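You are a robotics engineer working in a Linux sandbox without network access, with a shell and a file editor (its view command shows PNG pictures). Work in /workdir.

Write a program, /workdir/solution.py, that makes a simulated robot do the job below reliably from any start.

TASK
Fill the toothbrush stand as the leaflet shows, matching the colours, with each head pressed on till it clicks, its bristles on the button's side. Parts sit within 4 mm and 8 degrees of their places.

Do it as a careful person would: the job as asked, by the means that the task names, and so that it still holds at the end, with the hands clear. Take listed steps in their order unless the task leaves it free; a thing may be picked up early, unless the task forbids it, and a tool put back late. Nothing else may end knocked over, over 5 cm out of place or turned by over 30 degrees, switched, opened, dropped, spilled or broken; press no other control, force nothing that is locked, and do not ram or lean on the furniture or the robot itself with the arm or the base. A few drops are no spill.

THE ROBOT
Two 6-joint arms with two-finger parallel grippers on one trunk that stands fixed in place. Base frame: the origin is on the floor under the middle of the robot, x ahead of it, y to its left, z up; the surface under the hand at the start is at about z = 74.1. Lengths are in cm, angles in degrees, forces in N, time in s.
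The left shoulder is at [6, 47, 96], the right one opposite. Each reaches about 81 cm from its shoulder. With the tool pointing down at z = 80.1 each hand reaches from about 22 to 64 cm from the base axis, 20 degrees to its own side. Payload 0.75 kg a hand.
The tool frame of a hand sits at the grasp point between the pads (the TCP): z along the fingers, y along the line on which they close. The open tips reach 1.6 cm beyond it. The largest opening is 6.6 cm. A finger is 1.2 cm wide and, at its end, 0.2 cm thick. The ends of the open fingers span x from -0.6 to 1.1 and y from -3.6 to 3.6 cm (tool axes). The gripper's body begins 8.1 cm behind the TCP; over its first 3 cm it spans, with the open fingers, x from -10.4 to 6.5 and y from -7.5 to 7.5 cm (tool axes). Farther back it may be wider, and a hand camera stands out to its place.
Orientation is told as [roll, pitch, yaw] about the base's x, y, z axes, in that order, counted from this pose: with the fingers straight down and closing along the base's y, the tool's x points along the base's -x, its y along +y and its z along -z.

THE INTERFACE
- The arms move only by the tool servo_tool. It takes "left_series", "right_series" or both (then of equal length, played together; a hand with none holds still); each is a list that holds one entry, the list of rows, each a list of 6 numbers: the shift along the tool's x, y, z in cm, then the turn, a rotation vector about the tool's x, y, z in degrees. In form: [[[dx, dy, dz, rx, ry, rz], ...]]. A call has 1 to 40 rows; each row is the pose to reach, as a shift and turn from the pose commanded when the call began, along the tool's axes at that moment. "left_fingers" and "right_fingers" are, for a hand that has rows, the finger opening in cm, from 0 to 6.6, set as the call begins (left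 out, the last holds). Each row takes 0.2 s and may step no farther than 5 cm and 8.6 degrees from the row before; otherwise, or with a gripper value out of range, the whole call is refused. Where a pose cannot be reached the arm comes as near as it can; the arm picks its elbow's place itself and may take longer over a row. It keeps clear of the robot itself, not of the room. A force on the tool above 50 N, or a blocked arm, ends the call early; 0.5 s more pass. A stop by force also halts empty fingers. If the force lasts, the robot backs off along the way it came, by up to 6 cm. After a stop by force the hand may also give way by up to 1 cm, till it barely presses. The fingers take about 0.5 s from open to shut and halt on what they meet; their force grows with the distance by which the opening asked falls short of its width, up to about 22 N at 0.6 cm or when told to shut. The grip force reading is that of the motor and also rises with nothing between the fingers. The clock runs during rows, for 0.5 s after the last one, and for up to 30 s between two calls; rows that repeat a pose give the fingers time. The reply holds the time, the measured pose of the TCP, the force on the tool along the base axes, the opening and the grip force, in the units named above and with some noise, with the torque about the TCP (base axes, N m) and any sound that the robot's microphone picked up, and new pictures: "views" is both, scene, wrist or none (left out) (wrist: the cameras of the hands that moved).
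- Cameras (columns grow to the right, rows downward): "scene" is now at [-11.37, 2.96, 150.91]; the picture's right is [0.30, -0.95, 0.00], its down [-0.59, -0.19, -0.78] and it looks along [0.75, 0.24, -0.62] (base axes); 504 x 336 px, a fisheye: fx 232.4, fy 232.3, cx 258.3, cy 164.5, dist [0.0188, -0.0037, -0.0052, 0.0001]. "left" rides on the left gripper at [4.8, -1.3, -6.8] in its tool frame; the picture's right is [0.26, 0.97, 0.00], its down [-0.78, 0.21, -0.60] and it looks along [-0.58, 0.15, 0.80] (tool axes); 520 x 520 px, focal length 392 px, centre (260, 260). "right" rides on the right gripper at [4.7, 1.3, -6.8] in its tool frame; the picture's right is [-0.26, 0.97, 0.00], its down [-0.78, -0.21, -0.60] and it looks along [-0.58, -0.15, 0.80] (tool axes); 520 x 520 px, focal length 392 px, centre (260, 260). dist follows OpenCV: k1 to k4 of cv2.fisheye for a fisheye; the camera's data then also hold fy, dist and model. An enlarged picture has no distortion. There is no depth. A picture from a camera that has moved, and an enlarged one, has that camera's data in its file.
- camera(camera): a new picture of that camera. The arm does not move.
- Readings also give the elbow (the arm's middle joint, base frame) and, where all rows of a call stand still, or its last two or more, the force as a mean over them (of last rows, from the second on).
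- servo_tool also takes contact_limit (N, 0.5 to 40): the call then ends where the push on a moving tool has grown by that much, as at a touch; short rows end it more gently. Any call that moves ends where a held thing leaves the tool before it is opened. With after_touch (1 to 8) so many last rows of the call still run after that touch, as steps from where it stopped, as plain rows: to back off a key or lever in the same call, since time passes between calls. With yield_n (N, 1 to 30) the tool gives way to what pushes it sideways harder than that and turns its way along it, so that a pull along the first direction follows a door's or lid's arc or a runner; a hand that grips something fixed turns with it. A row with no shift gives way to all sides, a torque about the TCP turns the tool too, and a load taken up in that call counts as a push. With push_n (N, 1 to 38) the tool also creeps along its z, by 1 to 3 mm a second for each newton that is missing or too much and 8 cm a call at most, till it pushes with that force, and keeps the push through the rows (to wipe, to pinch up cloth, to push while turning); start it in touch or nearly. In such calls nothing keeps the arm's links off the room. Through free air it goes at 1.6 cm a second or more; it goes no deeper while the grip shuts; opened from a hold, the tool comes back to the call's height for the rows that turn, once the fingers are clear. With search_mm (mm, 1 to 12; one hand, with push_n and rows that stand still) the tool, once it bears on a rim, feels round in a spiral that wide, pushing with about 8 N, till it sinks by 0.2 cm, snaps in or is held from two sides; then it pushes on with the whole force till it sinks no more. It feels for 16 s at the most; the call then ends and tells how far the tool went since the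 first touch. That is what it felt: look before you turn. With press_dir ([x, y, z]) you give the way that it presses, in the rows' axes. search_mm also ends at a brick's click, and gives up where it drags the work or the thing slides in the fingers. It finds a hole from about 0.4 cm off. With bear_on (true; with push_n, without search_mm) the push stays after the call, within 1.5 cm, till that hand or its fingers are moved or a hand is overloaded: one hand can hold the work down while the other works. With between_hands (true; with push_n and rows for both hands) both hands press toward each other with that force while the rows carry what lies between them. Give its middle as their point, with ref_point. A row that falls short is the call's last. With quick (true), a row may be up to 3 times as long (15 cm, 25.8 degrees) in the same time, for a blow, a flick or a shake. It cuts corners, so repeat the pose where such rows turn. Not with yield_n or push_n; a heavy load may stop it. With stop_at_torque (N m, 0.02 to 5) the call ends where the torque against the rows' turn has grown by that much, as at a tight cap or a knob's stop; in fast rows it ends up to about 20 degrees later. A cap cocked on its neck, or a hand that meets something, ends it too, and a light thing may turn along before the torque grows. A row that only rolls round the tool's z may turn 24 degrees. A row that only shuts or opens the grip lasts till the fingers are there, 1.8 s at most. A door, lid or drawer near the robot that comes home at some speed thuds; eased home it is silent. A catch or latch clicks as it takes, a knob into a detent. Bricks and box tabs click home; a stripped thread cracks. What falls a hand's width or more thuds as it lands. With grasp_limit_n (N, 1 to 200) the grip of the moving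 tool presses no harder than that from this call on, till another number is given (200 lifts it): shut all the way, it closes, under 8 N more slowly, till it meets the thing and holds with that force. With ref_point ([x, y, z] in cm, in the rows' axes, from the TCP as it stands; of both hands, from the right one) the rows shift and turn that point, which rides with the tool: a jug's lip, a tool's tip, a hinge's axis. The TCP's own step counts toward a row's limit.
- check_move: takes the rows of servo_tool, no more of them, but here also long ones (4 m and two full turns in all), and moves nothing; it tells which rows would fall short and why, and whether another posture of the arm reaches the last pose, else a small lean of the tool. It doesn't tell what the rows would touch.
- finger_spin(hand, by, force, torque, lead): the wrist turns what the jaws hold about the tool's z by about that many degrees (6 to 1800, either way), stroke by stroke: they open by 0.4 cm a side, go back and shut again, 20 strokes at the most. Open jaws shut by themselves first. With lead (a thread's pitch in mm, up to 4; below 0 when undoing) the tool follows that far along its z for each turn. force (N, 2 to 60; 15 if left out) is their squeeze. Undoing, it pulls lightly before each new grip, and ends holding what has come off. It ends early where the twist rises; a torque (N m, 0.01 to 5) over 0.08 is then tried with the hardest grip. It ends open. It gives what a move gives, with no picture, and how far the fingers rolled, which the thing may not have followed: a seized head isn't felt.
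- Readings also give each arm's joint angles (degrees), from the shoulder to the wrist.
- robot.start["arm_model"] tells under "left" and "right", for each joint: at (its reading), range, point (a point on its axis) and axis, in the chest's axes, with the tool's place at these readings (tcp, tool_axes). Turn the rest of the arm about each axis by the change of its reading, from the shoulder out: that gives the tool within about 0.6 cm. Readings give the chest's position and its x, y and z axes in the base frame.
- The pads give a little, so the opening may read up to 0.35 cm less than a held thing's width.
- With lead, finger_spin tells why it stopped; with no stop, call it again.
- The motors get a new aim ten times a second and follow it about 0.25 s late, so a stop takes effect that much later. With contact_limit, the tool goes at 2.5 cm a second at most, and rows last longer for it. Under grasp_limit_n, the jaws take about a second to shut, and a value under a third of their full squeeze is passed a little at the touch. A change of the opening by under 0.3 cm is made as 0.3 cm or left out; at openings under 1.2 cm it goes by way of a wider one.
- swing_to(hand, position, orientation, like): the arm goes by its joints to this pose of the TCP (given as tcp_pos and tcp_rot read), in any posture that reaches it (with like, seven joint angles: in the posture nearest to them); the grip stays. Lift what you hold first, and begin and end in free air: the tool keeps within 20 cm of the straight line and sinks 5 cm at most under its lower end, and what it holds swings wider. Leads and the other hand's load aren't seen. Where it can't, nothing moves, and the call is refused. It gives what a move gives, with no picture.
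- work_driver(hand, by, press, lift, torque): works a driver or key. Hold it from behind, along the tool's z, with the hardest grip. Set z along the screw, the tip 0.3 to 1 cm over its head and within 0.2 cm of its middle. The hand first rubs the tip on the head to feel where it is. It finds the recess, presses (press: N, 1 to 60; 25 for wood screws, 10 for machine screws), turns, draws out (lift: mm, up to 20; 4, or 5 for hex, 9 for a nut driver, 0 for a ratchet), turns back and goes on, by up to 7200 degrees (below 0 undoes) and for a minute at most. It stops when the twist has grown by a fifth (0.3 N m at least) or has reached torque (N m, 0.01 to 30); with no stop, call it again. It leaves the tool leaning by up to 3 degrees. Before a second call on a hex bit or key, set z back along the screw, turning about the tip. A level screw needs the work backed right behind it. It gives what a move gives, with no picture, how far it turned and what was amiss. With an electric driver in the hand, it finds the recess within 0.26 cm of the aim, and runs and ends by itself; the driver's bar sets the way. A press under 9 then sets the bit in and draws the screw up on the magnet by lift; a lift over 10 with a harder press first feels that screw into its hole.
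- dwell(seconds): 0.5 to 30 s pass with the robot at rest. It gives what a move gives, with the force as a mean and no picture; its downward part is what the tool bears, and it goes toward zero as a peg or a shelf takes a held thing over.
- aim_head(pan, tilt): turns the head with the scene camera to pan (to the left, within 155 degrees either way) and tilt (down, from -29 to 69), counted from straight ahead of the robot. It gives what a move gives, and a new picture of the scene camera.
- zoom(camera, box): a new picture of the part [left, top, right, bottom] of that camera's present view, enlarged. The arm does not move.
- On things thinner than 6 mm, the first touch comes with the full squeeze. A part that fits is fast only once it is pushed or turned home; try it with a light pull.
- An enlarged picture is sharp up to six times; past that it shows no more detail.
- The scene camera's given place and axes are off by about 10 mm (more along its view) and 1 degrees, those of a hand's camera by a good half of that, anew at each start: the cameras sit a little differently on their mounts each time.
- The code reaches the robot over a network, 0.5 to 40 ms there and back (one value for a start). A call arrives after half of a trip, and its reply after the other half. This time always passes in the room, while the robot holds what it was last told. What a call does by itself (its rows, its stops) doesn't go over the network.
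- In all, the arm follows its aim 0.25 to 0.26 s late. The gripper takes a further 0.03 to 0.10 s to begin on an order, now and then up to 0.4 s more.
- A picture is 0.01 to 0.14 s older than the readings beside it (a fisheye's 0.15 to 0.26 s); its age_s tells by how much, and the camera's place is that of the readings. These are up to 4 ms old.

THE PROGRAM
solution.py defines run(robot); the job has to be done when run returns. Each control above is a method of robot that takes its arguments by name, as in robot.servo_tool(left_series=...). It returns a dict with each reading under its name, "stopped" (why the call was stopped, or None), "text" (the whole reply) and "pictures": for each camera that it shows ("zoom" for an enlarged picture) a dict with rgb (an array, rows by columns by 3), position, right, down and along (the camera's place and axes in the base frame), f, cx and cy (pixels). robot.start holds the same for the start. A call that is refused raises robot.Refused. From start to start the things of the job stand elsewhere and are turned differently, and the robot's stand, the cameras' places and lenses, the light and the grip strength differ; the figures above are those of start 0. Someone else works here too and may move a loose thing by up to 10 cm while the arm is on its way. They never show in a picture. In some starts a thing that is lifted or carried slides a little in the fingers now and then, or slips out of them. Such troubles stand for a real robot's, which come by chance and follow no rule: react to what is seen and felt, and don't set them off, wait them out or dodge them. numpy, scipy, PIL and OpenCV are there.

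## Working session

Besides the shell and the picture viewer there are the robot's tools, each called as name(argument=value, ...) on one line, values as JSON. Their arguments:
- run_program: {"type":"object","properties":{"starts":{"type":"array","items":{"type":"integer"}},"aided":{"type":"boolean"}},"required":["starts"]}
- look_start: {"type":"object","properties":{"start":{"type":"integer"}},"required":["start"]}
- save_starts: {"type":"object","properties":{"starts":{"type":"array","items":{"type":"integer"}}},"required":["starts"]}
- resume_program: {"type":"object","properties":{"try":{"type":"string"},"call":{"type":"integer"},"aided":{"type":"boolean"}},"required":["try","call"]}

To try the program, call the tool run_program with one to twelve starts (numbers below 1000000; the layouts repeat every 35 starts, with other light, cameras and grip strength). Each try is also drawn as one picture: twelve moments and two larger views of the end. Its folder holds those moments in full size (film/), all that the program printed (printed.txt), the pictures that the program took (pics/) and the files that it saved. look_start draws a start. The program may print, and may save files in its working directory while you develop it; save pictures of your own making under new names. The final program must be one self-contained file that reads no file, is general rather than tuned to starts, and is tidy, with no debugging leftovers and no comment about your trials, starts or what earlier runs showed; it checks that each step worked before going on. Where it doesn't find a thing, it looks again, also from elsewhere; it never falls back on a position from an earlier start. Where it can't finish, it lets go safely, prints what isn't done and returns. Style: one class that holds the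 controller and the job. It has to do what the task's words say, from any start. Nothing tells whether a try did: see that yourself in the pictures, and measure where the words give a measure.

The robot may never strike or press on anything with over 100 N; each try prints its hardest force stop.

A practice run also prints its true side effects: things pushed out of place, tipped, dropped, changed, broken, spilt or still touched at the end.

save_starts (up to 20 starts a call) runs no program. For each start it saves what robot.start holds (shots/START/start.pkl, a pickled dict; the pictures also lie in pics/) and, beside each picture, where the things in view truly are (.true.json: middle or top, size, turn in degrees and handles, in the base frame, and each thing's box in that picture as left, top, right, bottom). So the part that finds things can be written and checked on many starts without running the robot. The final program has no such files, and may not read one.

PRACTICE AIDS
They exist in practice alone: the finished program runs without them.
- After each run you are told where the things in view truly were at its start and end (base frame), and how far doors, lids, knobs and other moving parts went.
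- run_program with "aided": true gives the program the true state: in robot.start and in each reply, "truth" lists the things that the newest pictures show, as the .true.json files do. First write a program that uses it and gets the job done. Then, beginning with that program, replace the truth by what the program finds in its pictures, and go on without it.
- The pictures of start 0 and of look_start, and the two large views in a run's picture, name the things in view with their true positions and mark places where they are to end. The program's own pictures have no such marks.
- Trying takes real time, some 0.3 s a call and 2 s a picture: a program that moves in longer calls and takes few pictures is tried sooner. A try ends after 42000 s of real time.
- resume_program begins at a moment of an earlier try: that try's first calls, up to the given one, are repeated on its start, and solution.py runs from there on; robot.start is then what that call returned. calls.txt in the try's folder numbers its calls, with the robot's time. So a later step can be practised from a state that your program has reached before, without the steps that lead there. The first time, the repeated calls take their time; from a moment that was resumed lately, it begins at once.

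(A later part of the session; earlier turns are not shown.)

```bash
cd /workdir && cat src/a_*.py src/b_*.py
```

```text
"""Fills the toothbrush stand as its leaflet shows.

The stand's eight holes serve as a target to calibrate both arms and all cameras.  Each part
is found by its colours, located by fitting its outline in several pictures, carried along a
planned path (by way of the mat where it needs another grip or the other hand), measured
again in the fingers, set into its place and checked there.

Lengths are in cm, angles in degrees.  A pose is a 4 x 4 matrix.  A part's z runs up its axis
from its foot; the button of a handle and the bristles of a head point along its -x.  The
stand's origin is the middle of its top, with x to its back and y to its left.
"""
import heapq
import itertools
from types import SimpleNamespace as Record

import cv2
import numpy as np
from numpy.linalg import inv, norm
from scipy.optimize import least_squares
from scipy.spatial import ConvexHull
from scipy.spatial.transform import Rotation

X, Y, Z = 0, 1, 2
UP = np.array([0.0, 0.0, 1.0])


# ---------------------------------------------------------------------------- geometry

def shift(*place):
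    """The pose(s) that shift by a vector, or by x, y and z."""
    place = np.stack(np.broadcast_arrays(*place), -1) if len(place) == 3 else np.asarray(place[0])
    pose = np.tile(np.eye(4), place.shape[:-1] + (1, 1))
    pose[..., :3, 3] = place
    return pose


def turn(axis, degrees):
    """The pose(s) that turn about a coordinate axis."""
    angle, i, j = np.radians(degrees), (axis + 1) % 3, (axis + 2) % 3
    pose = np.tile(np.eye(4), np.shape(angle) + (1, 1))
    pose[..., i, i] = pose[..., j, j] = np.cos(angle)
    pose[..., j, i], pose[..., i, j] = np.sin(angle), -np.sin(angle)
    return pose


def twist(step):
    """The pose of a shift and a rotation vector."""
    pose = shift(step[:3])
    pose[:3, :3] = Rotation.from_rotvec(step[3:6], degrees=True).as_matrix()
    return pose


def untwist(pose):
    return np.r_[pose[:3, 3], Rotation.from_matrix(pose[:3, :3]).as_rotvec(degrees=True)]


def apply(pose, points):
    """A point, or a list of points, carried by each of the poses."""
    points = np.asarray(points, float)
    if points.ndim == 1:
        return pose[..., :3, :3] @ points + pose[..., :3, 3]
    return points @ np.swapaxes(pose[..., :3, :3], -1, -2) + pose[..., None, :3, 3]


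def unit(vector):
    return vector / (norm(vector, axis=-1, keepdims=True) + 1e-12)


def angle_between(a, b):
    return np.degrees(np.arccos(np.clip((unit(a) * unit(b)).sum(-1), -1, 1)))


def ramp(value, zero, one):
    return np.clip((value - zero) / (one - zero), 0, 1)


def eased(rows):
    """A column of shares from 0 to 1 that ease in and out, in steps of 1 / rows at most."""
    return (1 - np.cos(np.linspace(0, np.pi, int(1.6 * rows) + 3)[1:, None])) / 2


def grid(*values):
    """All combinations of the values, one to a row."""
    return np.array(list(itertools.product(*values)), float)


def joined(rows, *names):
    """A record of named arrays, each put together from one column of the rows."""
    return Record(**{name: np.concatenate(column) for name, column in zip(names, zip(*rows))})


def solid(*points):
    """The convex hull of the points, as planes and a bounding ball."""
    points = np.vstack(points)
    middle = (points.min(0) + points.max(0)) / 2
    planes = np.unique(ConvexHull(points).equations.round(4), axis=0)
    return Record(planes=planes, middle=middle, radius=norm(points - middle, axis=1).max())


def placed(solids, pose):
    back = inv(pose)
    return [Record(planes=s.planes @ back, middle=apply(pose, s.middle), radius=s.radius) for s in solids]


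def gap(solids, points, limit):
    """How far each point is from the nearest solid, up to its limit."""
    limit = np.broadcast_to(limit, points.shape[:-1]).ravel()
    flat = points.reshape(-1, 3)
    least, square = limit.astype(float), (flat ** 2).sum(1)
    for s in solids:
        near = np.flatnonzero(square - flat @ (2 * s.middle) + s.middle @ s.middle < (s.radius + limit) ** 2)
        if len(near):
            least[near] = np.minimum(least[near], (s.planes[:, :3] @ flat[near].T + s.planes[:, 3:]).max(0))
    return least.reshape(points.shape[:-1])


def hidden(solids, eye, points, grow):
    """Which points the solids, grown by a margin, hide from the eye."""
    covered, away = np.zeros(len(points), bool), np.array([s.middle for s in solids]).reshape(-1, 3) - eye
    radii = np.array([s.radius + 2 * abs(grow) for s in solids])
    in_line = (away @ unit(points - eye).T) ** 2 > ((away ** 2).sum(1) - radii ** 2)[:, None]
    for n in np.flatnonzero(in_line.any(1)):
        at_eye = (solids[n].planes @ np.r_[eye, 1] - grow)[:, None]
        fall = solids[n].planes[:, :3] @ (eye - points[in_line[n]]).T + 1e-9
        covered[in_line[n]] |= np.where(fall > 0, at_eye / fall, 0).max(0) < np.where(fall < 0, at_eye / fall, 1).min(0)
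    return covered


# ---------------------------------------------------------------------------- the arms

SHOULDER = np.array([6.0, -47.0, 96.0])
UPPER_ARM, FOREARM, HAND = np.array([5.955, 0.0, 30.0]), 30.0, 19.98
JOINT_RANGE = np.array([[-100, -70, 20, -165, 8, -168], [125, 68, 160, 165, 122, 168]], float)
# By how much a joint's command leads the joint, for friction and sag, as it turns back or forth.
JOINT_LEAD = np.array([[-0.17, -1.3, -0.9, -0.3, -0.27, -0.18], [0.17, -0.2, 0.0, 0.3, 0.27, 0.18]])
WIDEST, FINGERTIP, TIP_SPAN = 6.6, 1.6, (-0.6, 1.1)


def links(sign, joints):
    """Poses of the upper arm, the forearm and the tool, seen from the shoulder."""
    q = np.moveaxis(joints, -1, 0)
    upper = turn(Z, sign * q[0]) @ turn(Y, q[1])
    fore = upper @ shift(UPPER_ARM) @ turn(Y, q[2])
    tool = fore @ shift(0, 0, FOREARM) @ turn(Z, sign * q[3]) @ turn(Y, q[4]) @ turn(Z, sign * q[5])
    return upper, fore, tool @ shift(0, 0, HAND)


def solve_joints(sign, tool):
    """Joints for tool pose(s) seen from the shoulder; out of reach, the elbow comes out of range."""
    wrist = tool[..., :3, 3] - HAND * tool[..., :3, 2]
    upper, kink = norm(UPPER_ARM), np.arctan2(UPPER_ARM[X], UPPER_ARM[Z])
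    bend = np.arccos(np.clip(((wrist ** 2).sum(-1) - upper ** 2 - FOREARM ** 2) / (2 * upper * FOREARM), -1, 1))
    lean = np.arctan2(np.hypot(wrist[..., X], wrist[..., Y]), wrist[..., Z])
    lean = lean - np.arctan2(FOREARM * np.sin(bend), upper + FOREARM * np.cos(bend))
    swing = np.arctan2(wrist[..., Y], wrist[..., X])
    rest = turn(Y, -np.degrees(lean + bend)) @ turn(Z, -np.degrees(swing)) @ tool
    return np.degrees(np.stack([
        sign * swing, lean - kink, bend + kink, sign * np.arctan2(rest[..., 1, 2], rest[..., 0, 2]),
        np.arccos(np.clip(rest[..., 2, 2], -1, 1)), sign * np.arctan2(rest[..., 2, 1], -rest[..., 2, 0])], -1))


def joint_room(joints):
    """Degrees left to the nearest end of a joint's range."""
    return np.minimum(joints - JOINT_RANGE[0], JOINT_RANGE[1] - joints).min(-1)


def hand_balls(opening):
    """Balls (x, y, z, radius) in tool axes that fill the gripper, those of the fingers first."""
    balls = []
    for z in (1.48, 1.0, 0.4, -0.3, -1.2, -2.3, -3.8, -5.8):
        back, front = (np.interp(z, (-5, FINGERTIP), edge) for edge in zip((-2.6, 2.9), TIP_SPAN))
        radius = np.interp(z, (-5, -2, 0, FINGERTIP), (1.3, 0.75, 0.35, 0.1))
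        balls += list(grid(np.linspace(back + radius, front - radius, 3), np.array([-1, 1]) * (opening / 2 + radius), [z], [radius]))
    rail = grid((-1.9, 1.2), np.linspace(-6.3, 6.3, 6), [-8.9], [2.1])
    cameras = np.vstack([grid([5.1], (-1.5, 1.5), [-8.4], [1.9]), grid((-9.4, -5.5), [0], [-11.8], [3.4])])
    return np.vstack([balls, rail, cameras, grid([-0.6], [0], (-12.5, -16, -20), [4.2])])


def between_pads(hold):
    """A part's pose against the tool once the pads have centred it, and the pivot on it where they touch."""
    axis = unit(hold[:3, 2] * (1, 0, 1))
    height = (0.5 * FINGERTIP * UP - hold[:3, 3]) @ hold[:3, 2]
    touch = shift(apply(hold, height * UP) * (1, 0, 1))
    squared = twist(np.r_[0, 0, 0, np.degrees(np.cross(hold[:3, 2], axis))]) @ shift(-hold[:3, 3]) @ hold
    hold = touch @ squared @ shift(-height * UP)
    return hold, inv(hold) @ touch @ turn(Y, np.degrees(np.arctan2(axis[X], axis[Z])))


FINGER_BALLS = 48
FINGERS = [[solid(grid((-.6, .6), (0, .2 * y), [FINGERTIP]), grid((-2.6, 2.9), (.45 * y, 2.5 * y), (-5, -7.5)))]
           for y in (-1, 1)]
HAND_BODY = [solid(grid((-3.3, 2.6), (-7.5, 7.5), (-10.3, -7.8))), solid(grid((-11.6, -3), (-2.3, 2.3), (-14, -9.5))),
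             solid(grid((-4.2, 2.5), (-3.5, 3.5), (-22, -10)))]
HAND_CAMERA = [solid(grid((2.5, 6.5), (-2.8, 2.8), (-9.6, -7.2)))]
LIMB = [solid(grid((-3, 3), (-3.5, 3.5), (-2, 32)))]
LIMB_BALLS = grid([0], [0], np.arange(0, 30, 4.0), [4.0])
TRUNK = [solid(grid((-25, 18), (-65, 65), (0, 83))), solid(grid((-25, -4), (-15, 15), (0, 125)))] + [
    solid(apply(shift(SHOULDER * (1, sign, 1)) @ turn(Z, np.arange(0, 360, 30)), grid([12], [0], (-15, -2))).reshape(-1, 3))
    for sign in (-1, 1)]


# ---------------------------------------------------------------------------- the things

# x, y and radius of the stand's holes: the front row, then the back row, each from the left.
HOLES = np.array([[-2.95, 9.6, 1.54], [-2.95, 3.2, 1.54], [-2.95, -3.2, 1.54], [-2.95, -9.6, 1.54],
                  [2.95, 9.6, 1.69], [2.95, 3.2, 1.93], [2.95, -3.2, 1.53], [2.95, -9.6, 2.53]])
STAND_X, STAND_Y, STAND_HEIGHT, HOLE_DEPTH, MAT_THICKNESS = (-6.0, 6.5), (-13.25, 13.25), 2.7, 2.18, 0.8
TABLE_HEIGHT, MAT_COLOUR = 74.1, np.array([0.97, 0.988, 1.042])


def hole_rims(grow=0.0):
    """32 points round each hole of a stand of unit size."""
    circle = turn(Z, np.arange(32) * 360 / 32)[:, :3, 0]
    return (HOLES[:, None] * (1, 1, 0) + (HOLES[:, None, 2:] + grow) * circle).reshape(-1, 3)


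# Each kind of part at unit size, as turned bodies.  A body lists, from its foot up, a height, a
# radius (or half-widths along x and y) and the colour up to the next entry.
SIDEWAYS = turn(Y, -90)
BODIES = {
    'tube': [(np.eye(4), [(0, 0, 'red'), (0, 1.5, 'red'), (0.15, 1.57, 'red'), (2.2, 1.57, 'red'), (2.2, 1.45, 'white'),
                          (4.5, (1.46, 1.58), 'white'), (8.5, (0.97, 1.9), 'white'), (11.8, (0.2, 2.15), 'white'),
                          (12.8, (0.08, 2.2), 'white'), (12.8, 0, None)])],
    'floss': [(np.eye(4), [(0, 0, 'teal'), (0, 1.73, 'teal'), (0.15, 1.82, 'teal'), (3.55, 1.82, 'white'),
                           (4.53, 1.82, 'white'), (4.8, 1.53, 'white'), (4.8, 0, None)])],
    'timer': [(np.eye(4), [(0, 0, 'purple'), (0, 1.35, 'purple'), (0.15, 1.42, 'purple'), (1.1, 1.42, 'purple'),
                           (1.1, 1.28, 'glass'), (6.9, 1.28, 'purple'), (6.9, 1.42, 'purple'), (7.85, 1.42, 'purple'),
                           (8.0, 1.35, 'purple'), (8.0, 0, None)])],
    'mug': [(np.eye(4), [(0, 0, 'orange'), (0, 2.3, 'orange'), (0.15, 2.38, 'orange'), (2.2, 2.38, 'orange'),
                         (7.5, 2.74, 'orange'), (7.5, 2.51, 'orange'), (0.4, 2.2, 'orange'), (0.4, 0, None)])],
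    'handle': [(np.eye(4), [(0, 0, 'tint'), (0, 1.26, 'tint'), (0.2, 1.43, 'tint'), (10.6, 1.43, 'tint'),
                            (10.6, 1.17, 'white'), (11.65, 1.17, 'white'), (12.0, 0.93, 'white'), (12.0, 0.52, 'white'),
                            (12.78, 0.52, 'white'), (12.98, 0.4, 'white'), (12.98, 0.2, 'metal'), (14.6, 0.2, 'metal'),
                            (14.8, 0.08, 'metal'), (14.8, 0, None)]),
               (shift(0, 0, 8.8) @ SIDEWAYS, [(1.36, 0, 'button'), (1.36, 0.52, 'button'), (1.48, 0.52, 'button'),
                                              (1.48, 0, None)])],
    'ring': [(np.eye(4), [(0.45, 0.57, 'tint'), (0, 0.57, 'tint'), (0, 0.89, 'tint'), (0.9, 0.89, 'tint'),
                          (0.9, 0.57, 'tint'), (0.45, 0.57, None)])],
    'head': [(np.eye(4), [(0, 0, 'white'), (0, 0.74, 'white'), (1.0, 0.74, 'white'), (4.95, 0.37, 'white'),
                          (5.8, 0.33, 'white'), (5.8, 0, None)]),
             (shift(0, 0, 6.24) @ SIDEWAYS, [(-0.29, 0, 'white'), (-0.29, 0.55, 'white'), (0.23, 0.55, 'bristle'),
                                             (0.95, 0.53, 'bristle'), (0.95, 0, None)])],
    'cover': [(np.eye(4), [(0.8, 1.27, 'cuff'), (0, 1.27, 'cuff'), (0, 1.47, 'cuff'), (0.8, 1.47, 'clear'),
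                           (0.85, 1.43, 'clear'), (9.3, 1.43, 'clear'), (9.6, 1.24, 'clear'), (9.6, 0, None)])],
}
SPLIT_HEIGHTS = {'handle': (10.6, 12.0, 12.98), 'tube': (2.2,)}

# The colour by which a kind is looked for, places (x, z) inside that colour, and the radius of its patch.
TELLTALES = {'handle': ('tint', [(0, 1.5), (0, 5), (0, 9)], 1.4), 'mug': ('orange', [(0, 2), (0, 5.5)], 2.4),
             'timer': ('purple', [(0, 0.6), (0, 7.4)], 1.2), 'floss': ('teal', [(0, 1.3)], 1.6),
             'tube': ('red', [(0, 0.8)], 1.4), 'head': ('bristle', [(-0.6, 6.24)], 0.5),
             'cover': ('clear', [(0, 1.2), (0, 3.6), (0, 6), (0, 8.4)], 1.4), 'ring': ('tint', [(0, 0.45)], 0.9)}


def turned_body(pose, sections, size):
    """The mesh of a turned body: its rings of corners, its edges and points of its surface."""
    circle = turn(Z, np.arange(32) * 360 / 32)[:, :3, 0]
    rings = np.array([size * apply(pose, circle * np.r_[np.broadcast_to(r, 2) + 1e-3, 0] + z * UP) for z, r, _ in sections])
    onward, colours = np.roll(rings, -1, 1), [colour for _, _, colour in sections]
    middles = (rings + onward) / 2
    normals = unit(np.cross(onward[:-1] - rings[1:], onward[1:] - rings[:-1]))
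    slopes, edges, faces = unit(np.diff(middles, axis=0)), [], []
    for i, band in enumerate(np.diff(rings, axis=0)):
        count = int(norm(band[0]) / 0.3) + 1
        for share in (np.arange(count) + 0.5) / count:
            edges.append((rings[i] + share * band, band / count, onward[i] - rings[i], np.roll(normals[i], 1, 0), normals[i],
                          [colours[i]] * 32, [colours[i]] * 32))
            area = norm(band, axis=1) / count * norm((onward - rings)[i:i + 2].mean(0), axis=1)
            faces.append((middles[i] + share * (middles[i + 1] - middles[i]), normals[i], area, [colours[i]] * 32))
        if i:
            edges.append((middles[i], onward[i] - rings[i], slopes[i - 1] + slopes[i], normals[i - 1], normals[i],
                          [colours[i - 1]] * 32, [colours[i]] * 32))
    return rings, edges, faces


def make_shape(kind, tint, size):
    """What the program knows of a part: its edges and surface to see it, solids and balls to keep it clear."""
    edges, faces, solids, corners = [], [], [], []
    for pose, sections in BODIES[kind]:
        sections = [(z, r, tint if colour == 'tint' else colour) for z, r, colour in sections]
        rings, more_edges, more_faces = turned_body(pose, sections, size)
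        heights = [z for z, _, _ in sections]
        cuts = [heights.index(z) + 1 for z in SPLIT_HEIGHTS.get(kind, ()) if z in heights]
        solids += [solid(*piece[:, ::2]) for piece in np.split(rings, cuts)]
        edges, faces, corners = edges + more_edges, faces + more_faces, corners + list(rings[:, ::2])
    edges = joined(edges, 'at', 'along', 'across', 'normal', 'next_normal', 'colour', 'next_colour')
    edges.convex = ((edges.next_normal - edges.normal) * edges.across).sum(1) > 0
    edges.seam = edges.colour != edges.next_colour
    faces, corners = joined(faces, 'at', 'normal', 'area', 'colour'), np.vstack(corners)
    height, radii = corners[:, Z].max(), norm(faces.at[:, :2], axis=1)
    balls = [(*apply(turn(Z, angle), [radii[np.abs(faces.at[:, Z] - z) < 1].max() - 0.3, 0, z]), 0.3)
             for z in np.linspace(0.3, height - 0.3, int(height / 2) + 2) for angle in range(0, 360, 45)]
    return Record(kind=kind, height=height, radius=radii.max(), edges=edges, faces=faces, corners=corners,
                  solids=solids, balls=np.array(balls))


def lowered(shape, poses):
    """The poses, shifted up or down till the part touches the level z = 0."""
    return shift(0, 0, -apply(poses, shape.corners)[..., Z].min(-1)) @ poses


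def ways_to_rest(shape):
    """The poses in which a part stands or lies on the level z = 0, in all headings."""
    headings = turn(Z, np.arange(0, 360, 15))
    standing = {'head': headings[::2], 'tube': headings[:12:2]}.get(shape.kind, headings[:1])
    lean = {'tube': 97, 'mug': 87, 'head': 92}.get(shape.kind, 90)
    lying = [headings @ turn(Y, lean) @ turn(Z, roll) for roll in ((-60, 60) if shape.kind == 'head' else (0,))]
    poses = np.concatenate([standing, lying[0][:12:2]] if shape.kind == 'ring' else [standing, *lying])
    return lowered(shape, poses)


# The turn after which a kind that isn't round looks the same again.
KEYED = {'tube': 180, 'handle': 360, 'head': 360}
# How each kind is gripped: the opening to come with, the least and greatest width between the pads and, best
# first, the styles of grip: the fingertips' height on the part and the place (x, z) on the pads that meets its axis.
GRIPS = {'tube': (5.0, (2.2, 3.8), [(2.8, 0.1, 0.5), (2.5, 0.4, 0.9)]),
         'floss': (5.0, (3.2, 3.9), [(2.5, 0.4, 0.8), (2.9, 0.4, 0.9)]),
         'timer': (4.2, (2.2, 3.1), [(3.4, 0.1, 0.4), (4.2, 0.4, 0.9), (5.9, 0.2, 0.7)]),
         'mug': (7.2, (4.4, 5.7), [(4.2, 0.1, 0.3), (5.5, 0.2, 0.7)]),
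         'handle': (4.2, (2.4, 3.1), [(5.2, 0.1, 0.4), (8.0, 0.1, 0.4), (5.2, 0.4, 0.9)]),
         'ring': (2.9, (1.3, 2.0), [(0.13, 0.5, 1.5)]),
         'head': (2.8, (0.7, 1.7), [(1.1, 0.1, 0.6), (2.1, 0.2, 0.8), (2.0, 0.5, 1.4)]),
         'cover': (4.3, (2.3, 3.1), [(4.0, 0.1, 0.4), (4.3, 0.4, 0.9), (7.4, 0.3, 0.8), (1.1, 0.3, 0.9)])}
# The squeeze, in N, for kinds that give in a full grip.
SQUEEZE = {'tube': 9}
HEADINGS = np.arange(0, 360, 15.0)
# How far over a place a part moves straight up or down, and how far over it it is lined up.
LIFT, HOVER = 3.0, 0.5
# What a plan is charged for setting a part down on the way.
REGRIP = 3.0
LOOSE = Record(depth=0.0, hole=None)
STEPS = (('floss', 'timer', 'mug', 'tube'), ('handle',), ('ring',), ('head',), ('cover',))
# For what goes onto a handle: the height of its seat there, and of the top that it has to pass.
SEATS = {'ring': (11.95, 14.8), 'head': (12.98, 14.8), 'cover': (10.6, 19.8)}
# The stretch of table (least and greatest x and y) that is searched, and the width of its cells.
AREA, CELL = np.array([[15.0, -58.0], [83.0, 58.0]]), 0.4
```

```bash
cd /workdir && cat src/c_*.py src/d_*.py
```

```text
# ---------------------------------------------------------------------------- pictures

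def camera_pose(picture):
    axes = np.array([picture['right'], picture['down'], picture['along']]).T
    return twist(np.r_[picture['position'], Rotation.from_matrix(axes).as_rotvec(degrees=True)])


def project(view, points, pose=None):
    pose = view.pose if pose is None else pose
    seen = (points - pose[:3, 3]) @ pose[:3, :3]
    return seen[..., :2] / np.maximum(seen[..., 2:], 0.01) * view.f + view.centre


def rays(view, pixels):
    flat = (np.asarray(pixels, float) - view.centre) / view.f
    return flat @ view.pose[:3, :2].T + view.pose[:3, 2]


def at_height(view, pixels, height):
    ray = rays(view, pixels)
    return view.pose[:3, 3] + ray * (height - view.pose[Z, 3]) / np.minimum(ray[..., 2:], -0.01)


def in_frame(view, pixels, border):
    return ((pixels > border) & (pixels < np.array(view.rgb.shape[1::-1]) - 1 - border)).all(-1)


def sample(image, pixels):
    """The image's values at pixel places given as an array of at least two dimensions."""
    places = pixels.reshape(-1, pixels.shape[-2], 2).astype(np.float32)
    values = cv2.remap(image, places, None, cv2.INTER_LINEAR, borderMode=cv2.BORDER_REPLICATE)
    return values.reshape(pixels.shape[:-1] + image.shape[2:])


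def blur(image, sigma):
    return cv2.GaussianBlur(image.astype(np.float32), (0, 0), sigma)


def match_stand(view, height):
    """The likeness, pose and size of the best match for the stand with its top at that height."""
    step = 0.4
    xs, ys = np.arange(15, 85, step), np.arange(-55, 55, step)
    level = project(view, grid(xs, ys, [height])).reshape(len(xs), len(ys), 2)
    image = sample(np.log(blur(view.rgb.mean(2), 2) + 20), level)
    span = np.arange(-42, 43) * step
    around, best = grid(span, span, [0]), (-1,)
    for yaw, size in itertools.product(np.arange(-40, 41, 2.0), np.arange(0.85, 1.16, 0.03)):
        local = apply(turn(Z, -yaw), around)[:, :2] / size
        outside = (np.abs(local - (np.mean(STAND_X), 0)) - (np.ptp(STAND_X) / 2, STAND_Y[1])).max(1)
        hole = (norm(local[:, None] - HOLES[:, :2], axis=2) < HOLES[:, 2]).any(1)
        pattern = np.where(outside < 0, 1 - 0.8 * hole, 0)
        pattern = np.where(outside < 1, pattern - pattern[outside < 1].mean(), 0)
        match = cv2.filter2D(image, -1, (pattern / np.abs(pattern).sum()).reshape(len(span), -1))
        i, j = np.unravel_index(match.argmax(), match.shape)
        if match[i, j] > best[0]:
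            best = match[i, j], shift(xs[i], ys[j], height) @ turn(Z, yaw), size
    return best


def sight_holes(view, pose, reach):
    """The camera's pose against the stand of unit size, from the rims of its holes.

    The search begins within reach pixels of the given pose.  Gives the pose and a matrix that
    weighs departures from it, or None where too little of the rims is seen.
    """
    rims, grey = hole_rims(), view.rgb.mean(2)
    soft, moves, best = np.log(blur(grey, 1.5) + 20), grid(*[np.arange(-reach, reach + 1, 3)] * 2)[:, None], (-1,)
    for roll, closer in itertools.product(np.linspace(-1, 1, 5) * reach / 12, np.linspace(-1, 1, 3) * reach / 50):
        guess = pose @ twist([0, 0, closer, 0, 0, roll])
        outer, inner = (sample(soft, project(view, hole_rims(g)[::2], guess) + moves) for g in (0.5, -0.5))
        score = np.clip(outer - inner, -0.3, 0.3).mean(1)
        if score.max() > best[0]:
            best = score.max(), guess, moves[score.argmax()]
    _, pose, move = best
    wanted = project(view, rims, pose) + move
    pose = pose @ twist(least_squares(
        lambda x: np.r_[0.05 * (project(view, rims, pose @ twist(x)) - wanted).ravel(), x[:3]], np.zeros(6)).x)
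    light, rows = blur((grey / 255) ** 2.2, 0.6), np.arange(len(rims))
    for width in (8, 5, 3, 2):
        pixels = project(view, rims, pose)
        loops = pixels.reshape(len(HOLES), -1, 2)
        normal = unit((np.roll(loops, 1, 1) - np.roll(loops, -1, 1)).reshape(-1, 2)[:, ::-1] * (1, -1))
        steps = np.arange(-width - 1, width + 1.1, 0.5)
        line = sample(light, pixels[:, None] + steps[:, None] * normal[:, None])
        rise = line[:, 4:] - line[:, :-4]
        k = np.clip(rise.argmax(1), 1, rise.shape[1] - 2)
        before, peak, after = (rise[rows, k + i] for i in (-1, 0, 1))
        offset = steps[k + 2] + np.clip((before - after) / (before - 2 * peak + after - 1e-9), -2, 2) / 4
        edge = pixels + normal * offset[:, None]
        good = (peak > 0.12 * line[rows, k + 4]) & in_frame(view, edge, 3)
        if good.sum() < 100:
            return None
        fit = least_squares(lambda x: ((project(view, rims, pose @ twist(x)) - edge) * normal).sum(1)[good] + x[6],
                            np.zeros(7), loss='cauchy', f_scale=width / 6)
        pose = pose @ twist(fit.x)
    if (np.abs(fit.fun) < 0.6).sum() < 130:
        return None
    spread = 0.04 * inv(fit.jac.T @ fit.jac)[:6, :6] + np.diag([0.02] * 3 + [0.03] * 3) ** 2
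    return Record(pose=pose, weight=np.linalg.cholesky(inv(spread)).T)


# Hue, its half-range and the saturation from which a colour counts.
HUES = {'red': (4, 11, 0.42), 'orange': (24, 8, 0.5), 'yellow': (48, 9, 0.45), 'green': (122, 16, 0.25),
        'teal': (176, 14, 0.27), 'blue': (-140, 12, 0.38), 'purple': (-98, 14, 0.25), 'pink': (-25, 17, 0.22)}


def likeness(rgb, colour):
    """How well white-balanced pixels match a colour, from 0 to 1."""
    red, green, blue = np.moveaxis(rgb, -1, 0)
    value = np.maximum(np.maximum(red, green), blue) + 8
    a, b = (red - (green + blue) / 2) / value, 0.866 * (green - blue) / value
    saturation, cyan, cool = np.hypot(a, b), 0.707 * (b - a), -0.707 * (a + b)
    if colour in HUES:
        hue, spread, least = HUES[colour]
        off = np.abs((np.degrees(np.arctan2(b, a)) - hue + 180) % 360 - 180)
        return ramp(off, 1.9 * spread, spread) * ramp(saturation, 0.55 * least, least)
    if colour == 'bristle':
        return ramp(cyan, 0.015, 0.045) * ramp(cool, -0.03, 0.08) * ramp(saturation, 0.5, 0.4)
    pale = ramp(saturation, 0.33, 0.22) * ramp(value, 40, 75)
    return pale * ramp(cyan, 0, 0.022) * ramp(cool, -0.04, 0.03) if colour in ('clear', 'cuff') else pale


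def likenesses(rgb, colours):
    """The same for rows of pixels that each have their own colour."""
    match = np.zeros(rgb.shape[:-1])
    for colour in np.unique(colours):
        match[colours == colour] = likeness(rgb[colours == colour], colour)
    return match


def exposed(shape, pose, view, points, blockers):
    """Which points of a part the part itself leaves in sight, and which of these the view shows."""
    eye, world = view.pose[:3, 3], apply(pose, points)
    bare = ~hidden(shape.solids, apply(inv(pose), eye), points, -0.03)
    return bare, bare & in_frame(view, project(view, world), 3) & ~hidden(blockers + view.robot, eye, world, 0.12)


def outline(shape, pose, view, blockers):
    """The contours and colour seams that a part shows in a view, each with the colour on its inner side."""
    edges, axes = shape.edges, pose[:3, :3].T
    toward = apply(inv(pose), view.pose[:3, 3]) - edges.at
    facing, next_facing = ((normal * toward).sum(1) > 0 for normal in (edges.normal, edges.next_normal))
    contour = (facing != next_facing) & edges.convex
    i = np.flatnonzero(contour | (facing & next_facing & edges.seam))
    bare, shown = exposed(shape, pose, view, edges.at[i], blockers)
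    i = i[shown]
    points = apply(pose, edges.at[i])
    pixels = project(view, points)
    tangent = project(view, points + edges.along[i] @ axes) - pixels
    outward = np.where(contour[i, None], edges.normal[i] + edges.next_normal[i], edges.across[i]) @ axes
    normal = unit(tangent[:, ::-1] * (1, -1))
    normal *= np.sign(((project(view, points + 0.05 * outward) - pixels) * normal).sum(1))[:, None]
    return Record(points=points, pixels=pixels, normal=normal, weight=np.minimum(norm(tangent, axis=1) / 3, 1),
                  colour=np.where(facing[i], edges.colour[i], edges.next_colour[i]), share=len(i) / max(bare.sum(), 1))


def edge_marks(view, line, scale, reach):
    """The likeliest edges across an outline within reach: their offsets in cm and their merits."""
    step = max(1.0, 0.04 * scale)
    count = int(reach * scale / step) + 5
    places = line.pixels[:, None] + np.arange(-count, count + 1)[:, None] * step * line.normal[:, None]
    aside = 1.3 * step * line.normal[:, None, ::-1] * (1, -1)
    left, middle, right = (sample(view.colours, places + k * aside) for k in (-1, 0, 1))
    rgb = (left + middle + right) / 3

    def contrast(change):
        return 1.45 * norm(change - 0.6 * change.mean(-1, keepdims=True), axis=-1)

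    light = rgb ** 1.5
    rise = contrast(light[:, 2:] - light[:, :-2])
    before, peak, after = rise[:, :-2], rise[:, 1:-1], rise[:, 2:]
    strength = contrast(np.log((rgb[:, 3:-1] + 15) / (rgb[:, 1:-3] + 15)))
    skew = contrast(np.log((left + 15) / (right + 15)))[:, 2:-2]
    match, vivid = likenesses(rgb, line.colour), np.isin(line.colour, list(HUES))[:, None]
    inner, outer = match[:, :-4], match[:, 4:]
    merit = (peak > before) * (peak >= after) * strength ** 2 / (strength ** 2 + 0.05 * strength + 0.04 ** 2 + skew ** 2)
    merit *= np.where(vivid, (0.2 + 0.8 * inner) * (1 - 0.6 * outer), (0.4 + 0.6 * inner) * (1 - 0.15 * outer))
    offset = (np.arange(2 - count, count - 1) + np.clip((before - after) / (before - 2 * peak + after - 1e-6) / 2, -1, 1))
    best = np.argsort(-merit, axis=1)[:, :5]
    return np.take_along_axis(offset, best, 1) * step / scale, np.take_along_axis(merit, best, 1)


def gather_marks(shape, pose, pivot, views, blockers, reach):
    """The edge marks of all views, with how the outline follows a twist about the pivot and a shift of each view."""
    columns, pivot = [], pose @ pivot
    for n, view in enumerate(views):
        line = outline(shape, pose, view, blockers)
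        if len(line.points) < 4:
            continue
        scale = view.f / np.median((line.points - view.pose[:3, 3]) @ view.pose[:3, 2])
        slope = np.c_[line.normal, ((view.centre - line.pixels) / view.f * line.normal).sum(1)] @ view.pose[:3, :3].T
        follow = np.zeros((len(slope), 6 + 2 * len(views)))
        follow[:, :3], follow[:, 6 + 2 * n:8 + 2 * n] = slope @ pivot[:3, :3], line.normal
        follow[:, 3:6] = np.radians(np.cross(line.points - pivot[:3, 3], slope) @ pivot[:3, :3])
        columns.append((follow, *edge_marks(view, line, scale, reach), line.weight,
                        np.full(len(slope), np.hypot(0.6 / scale, 0.035)), [line.share]))
    return joined(columns, 'follow', 'offset', 'merit', 'weight', 'noise', 'share') if columns else None


def colour_match(shape, pose, views, blockers):
    """The share of a part's surface in sight that has the colour it should."""
    faces, matched, total = shape.faces, 0, 1e-9
    for view in views:
        facing = (unit(apply(inv(pose), view.pose[:3, 3]) - faces.at) * faces.normal).sum(1)
        i = np.flatnonzero(facing > 0.4)
        i = i[::len(i) // 120 + 1]
        i = i[exposed(shape, pose, view, faces.at[i], blockers)[1]]
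        if len(i):
            rgb = sample(view.colours, project(view, apply(pose, faces.at[i])))
            weight = faces.area[i] * facing[i] * np.where(np.isin(faces.colour[i], [*HUES, 'bristle']), 4, 1)
            matched, total = matched + weight @ likenesses(rgb, faces.colour[i]), total + weight.sum()
    return matched / total


def fit_part(shape, guess, views, blockers, spread, pivot=None):
    """The pose near the guess in which a part's outline best meets the edges in the views.

    spread tells how far off the guess may be, along and about the axes of the pivot, a pose on the part.
    The result has the pose, how well edges and colours agree (0 to 1), how many whole outlines
    were in sight, and what doubt is left (as spread).
    """
    pivot = shift(UP * shape.height / 2) if pivot is None else pivot
    distances = [norm(view.pose[:3, 3] - guess[:3, 3]) for view in views]
    spread = np.r_[spread, np.repeat(0.015 + 0.0007 * np.array(distances), 2)]
    lever = max(norm(shape.corners - pivot[:3, 3], axis=1).max() * spread[3:5].max(), shape.radius * spread[5])
    reach = min(2 * np.hypot(spread[:3].max(), np.radians(lever)), 2.2)
    pose, random = guess, np.random.default_rng(0)
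    for scope, tries in ((reach, 400), (max(reach / 2.5, 0.25), 40), (0.2, 1)):
        marks = gather_marks(shape, pose, pivot, views, blockers, scope)
        if marks is None:
            return Record(pose=guess, edges=0.0, colours=0.0, seen=0.0, evidence=0.0, doubt=spread[:6])
        so_far = np.r_[untwist(inv(guess @ pivot) @ pose @ pivot), np.zeros(2 * len(views))]

        def agreement(steps, slack):
            misses = marks.offset - (steps @ marks.follow.T)[..., None]
            merit = marks.merit * np.exp(-0.5 * (misses / np.hypot(marks.noise, slack)[:, None]) ** 2)
            return misses, merit, merit.max(2) @ marks.weight - 0.7 * (((steps + so_far) / spread) ** 2).sum(1)

        steps = random.normal(0, spread * min(scope / reach, 1), (tries, len(spread)))
        steps[0] = steps[:, 6:] = 0
        steps = steps[np.argsort(-agreement(steps, scope / 6)[2])[:12]]
        for slack in scope * np.array([0.2, 0.15, 0.1, 0.07, 0.04, 0, 0]):
            misses, merit, _ = agreement(steps, slack)
            pull = merit ** 3 + 1e-30
            weighted = (0.4 * merit.max(2) * marks.weight / (marks.noise ** 2 + slack ** 2))[:, None] * marks.follow.T
            stiffness = weighted @ marks.follow + np.diag(spread ** -2)
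            force = weighted @ ((pull * misses).sum(2) / pull.sum(2))[..., None] - ((steps + so_far) / spread ** 2)[..., None]
            steps = steps + np.linalg.solve(stiffness, force)[..., 0]
        _, merit, score = agreement(steps, 0)
        best = score.argmax()
        pose = pose @ pivot @ twist(steps[best]) @ inv(pivot)
    edges = merit[best].max(1) @ marks.weight / marks.weight.sum()
    return Record(pose=pose, edges=edges, evidence=(edges - 0.25) * marks.weight.sum(), seen=marks.share.sum(),
                  colours=colour_match(shape, pose, views, blockers), doubt=np.sqrt(np.diag(inv(stiffness[best])))[:6])


def middle_run(flags, start):
    """The first and last index of the run of true flags round start."""
    breaks = np.r_[-1, np.flatnonzero(~flags), len(flags)]
    return breaks[breaks < start].max() + 1, breaks[breaks > start].min() - 1


def feature_points(views):
    """Points in space where distinct features of the views meet."""
    sift, matcher, points = cv2.SIFT_create(600), cv2.BFMatcher(), [np.zeros((0, 3))]
    features = [sift.detectAndCompute(cv2.cvtColor(view.rgb, cv2.COLOR_RGB2GRAY), None) for view in views]
    for (a, (keys_a, traits_a)), (b, (keys_b, traits_b)) in itertools.combinations(zip(views, features), 2):
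        base = b.pose[:3, 3] - a.pose[:3, 3]
        if min(len(keys_a), len(keys_b)) < 2 or not 7 < norm(base) < 40:
            continue
        pairs = [m for m, rival in matcher.knnMatch(traits_a, traits_b, k=2) if m.distance < 0.8 * rival.distance]
        if pairs:
            ray_a = unit(rays(a, [keys_a[m.queryIdx].pt for m in pairs]))
            ray_b = unit(rays(b, [keys_b[m.trainIdx].pt for m in pairs]))
            across = np.cross(ray_a, ray_b)
            depth = (np.cross(base, ray_b) * across).sum(1) / ((across ** 2).sum(1) + 1e-9)
            good = (np.abs(unit(across) @ base) < 0.12) & (norm(across, axis=1) > 0.15) & (depth > 10)
            points.append((a.pose[:3, 3] + depth[:, None] * ray_a)[good])
    return np.vstack(points)


class StandFiller:
    """The controller and the job.  A step that doesn't work out raises RuntimeError."""

    def __init__(self, robot):
        self.robot = robot
        self.readings, self.clicked = dict(robot.start), False
        self.random = np.random.default_rng(1)
        self.arms = [self.new_arm('left', -1), self.new_arm('right', 1)]
        self.lens = robot.start['pictures']['scene']
        self.scene_mount, self.white = np.eye(4), {}
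        self.stand, self.size = None, 1.0
        self.mat = self.mat_top = self.table_top = None
        self.screens, self.ground, self.unknown, self.parts = [], [], [], []

    def new_arm(self, name, sign):
        shoulder = shift(SHOULDER * (1, sign, 1))
        arm = Record(name=name, sign=sign, shoulder=shoulder, base=shoulder, offsets=np.zeros(6), mount=np.eye(4),
                     load=None, way_back=None, lens=self.robot.start['pictures'][name])
        self.lose_track(arm)
        arm.camera = inv(arm.command) @ camera_pose(arm.lens)
        return arm

    # ------------------------------------------------------------------------ moving

    def call(self, control, **arguments):
        reply = getattr(self.robot, control)(**arguments)
        self.readings.update(reply)
        self.clicked |= any(line.startswith('heard') and ('snap' in line or 'click' in line) for line in reply['text'].splitlines())
        return reply

    def other(self, arm):
        return self.arms[arm is self.arms[0]]

    def read_pose(self, arm):
        """The tool's pose as the motors tell it."""
        roll, pitch, yaw = self.readings[f'{arm.name}_tcp_rot']
        return shift(self.readings[f'{arm.name}_tcp_pos']) @ turn(Z, yaw) @ turn(Y, pitch) @ turn(X, roll) @ turn(Y, 180)

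    def joints(self, arm):
        return np.delete(self.readings[f'{arm.name}_joint angles'], 2).astype(float)

    def width(self, arm):
        return self.readings[f'{arm.name}_width']

    def told(self, arm, joints):
        """The pose that has to be commanded to get these joints."""
        return arm.shoulder @ links(arm.sign, joints)[2]

    def true(self, arm, joints):
        """The pose that the tool truly has at these joints."""
        return arm.base @ links(arm.sign, joints + arm.offsets)[2]

    def joints_for(self, arm, tool):
        return solve_joints(arm.sign, inv(arm.base) @ tool) - arm.offsets

    def correction(self, arm, joints):
        return self.true(arm, joints) @ inv(self.told(arm, joints))

    def tool(self, arm):
        """Where the tool truly is."""
        return self.correction(arm, self.joints(arm)) @ self.read_pose(arm)

    def aim(self, arm):
        """Where the tool was sent."""
        return self.true(arm, arm.target)

    def drive(self, arm, path, opening=None, **options):
        """Sends the arm through the postures, one to a row."""
        commands = []
        for joints in path:
            arm.lead, arm.target = np.clip(arm.lead + 2 * (joints - arm.target), *JOINT_LEAD), joints
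            commands.append(self.told(arm, joints + arm.lead))
        if opening is not None:
            options[f'{arm.name}_fingers'] = float(opening)
        for batch in np.array_split(commands, (len(commands) + 39) // 40):
            rows = [untwist(inv(arm.command) @ pose).tolist() for pose in batch]
            reply = self.call('servo_tool', **{f'{arm.name}_series': [rows]}, **options)
            arm.command = batch[-1]
            if reply['stopped'] or 'out of reach' in reply['text']:
                self.lose_track(arm)
                raise RuntimeError(f"the {arm.name} arm stopped early ({reply['stopped'] or 'out of reach'})")
        return reply

    def lose_track(self, arm):
        """Notes that the commanded pose, from which rows count, is only known to be near the one read."""
        arm.command, arm.target, arm.lead, arm.adrift = self.read_pose(arm), self.joints(arm), np.zeros(6), True

    def anchor(self, arm):
        """Makes the commanded pose known again.  Only in free air."""
        if arm.adrift:
            self.lose_track(arm)
            position, orientation, angles = (list(map(float, self.readings[f'{arm.name}_{key}']))
                                             for key in ('tcp_pos', 'tcp_rot', 'joint angles'))
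            self.call('swing_to', hand=arm.name, position=position, orientation=orientation, like=angles)
            arm.adrift = False

    def sweep(self, arm, stops, opening=None):
        """Goes by the joints through the stops."""
        path, here = [], arm.target
        for there in stops:
            tools = self.told(arm, np.linspace(here, there, 21))
            steps = np.array([untwist(inv(a) @ b) for a, b in zip(tools, tools[1:])])
            pace = max(norm(steps[:, :3], axis=1).max() / (3.2 if arm.load else 4.2), norm(steps[:, 3:], axis=1).max() / 7.5,
                       np.abs(there - here).max() / 200)
            path += [*(here + eased(20 * pace + 1) * (there - here)), there]
            here = there
        self.drive(arm, path, opening)

    def glide(self, arm, *stops, pace=0.9):
        """Sends the tool along straight lines through the poses, by pace cm a row at most."""
        path, here = [], self.aim(arm)
        for there in stops:
            step = untwist(inv(here) @ there)
            path += [here @ twist(part) for part in eased(max(norm(step[:3]) / pace, norm(step[3:]) / 4)) * step]
            here = there
        return self.drive(arm, self.joints_for(arm, np.array(path + [here])))

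    def creep(self, arm, goal, point=(0, 0, 0), pace=0.5):
        """Glides to a pose, making up for what a point that rides with the tool has so far fallen short."""
        miss = apply(self.aim(arm), point) - apply(self.tool(arm), point)
        return self.glide(arm, shift(miss) @ goal, pace=pace)

    def open_fingers(self, arm, opening):
        self.drive(arm, [arm.target] * 4, opening)

    def shut_fingers(self, arm, squeeze):
        self.drive(arm, [arm.target] * 8, 0, grasp_limit_n=squeeze)

    def arm_solids(self, arm, camera=True):
        upper, fore, _ = (arm.base @ link for link in links(arm.sign, self.joints(arm) + arm.offsets))
        tool = self.tool(arm)
        solids = placed(HAND_BODY + HAND_CAMERA * camera, tool) + placed(LIMB, fore) + placed(LIMB, upper)
        for side, finger in zip((-1, 1), FINGERS):
            solids += placed(finger, tool @ shift(0, side * self.width(arm) / 2, 0))
        return solids

    def part_solids(self, but=()):
        return [s for part in self.parts if part.pose is not None and not any(part is p for p in but)
                for s in placed(part.shape.solids, part.pose)]

    def obstacles(self, arm, but=()):
        return (TRUNK + self.screens + self.ground + self.unknown + self.arm_solids(self.other(arm))
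                + self.part_solids([arm.load, *but]))

    def clearance(self, arm, joints, balls, obstacles, limit):
        """The least room between the obstacles and the arm, with those balls on its tool, for each posture.

        The trunk counts once more where the motors take the tool to be, since the robot goes by that.
        """
        _, fore, tool = (arm.base @ link for link in links(arm.sign, joints + arm.offsets))
        centres = np.concatenate([apply(tool, balls[:, :3]), apply(fore, LIMB_BALLS[:, :3])], -2)
        radii = np.r_[balls[:, 3], LIMB_BALLS[:, 3]]
        to_trunk = gap(TRUNK, apply(self.told(arm, joints), balls[:, :3]), balls[:, 3] + limit) - balls[:, 3]
        return np.minimum((gap(obstacles, centres, radii + limit) - radii).min(-1), to_trunk.min(-1))

    def route(self, arm, goal, opening):
        """Stops that lead from the present joints to the goal, clear of everything."""
        obstacles, balls = self.obstacles(arm), np.vstack([hand_balls(w) for w in {opening, self.width(arm)}])
        if arm.load:
            held = arm.load.shape.balls
            balls = np.vstack([balls, np.c_[apply(arm.hold, held[:, :3]), held[:, 3]]])
        ends = np.array([self.joints(arm), goal])
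        tools = self.true(arm, ends)
        inward = unit((arm.base[:3, 3] - tools[:, :3, 3]) * (1, 1, 0))
        detours = np.vstack([self.joints_for(arm, shift(UP * up + inward * back) @ tools)
                             for up in (3, 6, 10, 15, 21, 28) for back in (0, 5, 12)])
        detours = np.vstack([detours, detours + self.random.normal(0, 6, detours.shape)])
        nodes = np.vstack([ends, detours[joint_room(detours) > 0]])
        end_room = self.clearance(arm, ends, balls, obstacles, 2.0) - 0.25

        def length(a, b):
            return norm((nodes[a] - nodes[b]) * (1.1, 1.1, 0.8, 0.35, 0.4, 0.25))

        def free(a, b):
            path = np.linspace(nodes[a], nodes[b], int(length(a, b)) + 3)
            from_ends = norm(self.true(arm, path)[:, None, :3, 3] - tools[:, :3, 3], axis=2)
            needed = np.minimum((end_room + 0.2 * np.maximum(from_ends - 3, 0)).min(1), 1.7)
            return (self.clearance(arm, path, balls, obstacles, 2.0) >= needed).all()

        queue, reached = [(0.0, 0.0, [0])], set()
        while queue:
            _, cost, path = heapq.heappop(queue)
            if path[-1] in reached or (len(path) > 1 and not free(*path[-2:])):
                continue
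            if path[-1] == 1:
                return nodes[path[1:]]
            reached.add(path[-1])
            for node in set(range(len(nodes))) - reached:
                so_far = cost + length(path[-1], node) + 8
                heapq.heappush(queue, (so_far + length(node, 1), so_far, path + [node]))
        raise RuntimeError(f'no clear way for the {arm.name} arm')

    def travel(self, arm, goal, opening=None):
        self.anchor(arm)
        self.sweep(arm, self.route(arm, goal, self.width(arm) if opening is None else opening), opening)

    def park(self, arm):
        if np.abs(self.joints(arm) - arm.rest).max() > 3:
            self.travel(arm, arm.rest)
        if not arm.load and self.width(arm) < WIDEST - 0.4:
            self.open_fingers(arm, WIDEST)
```

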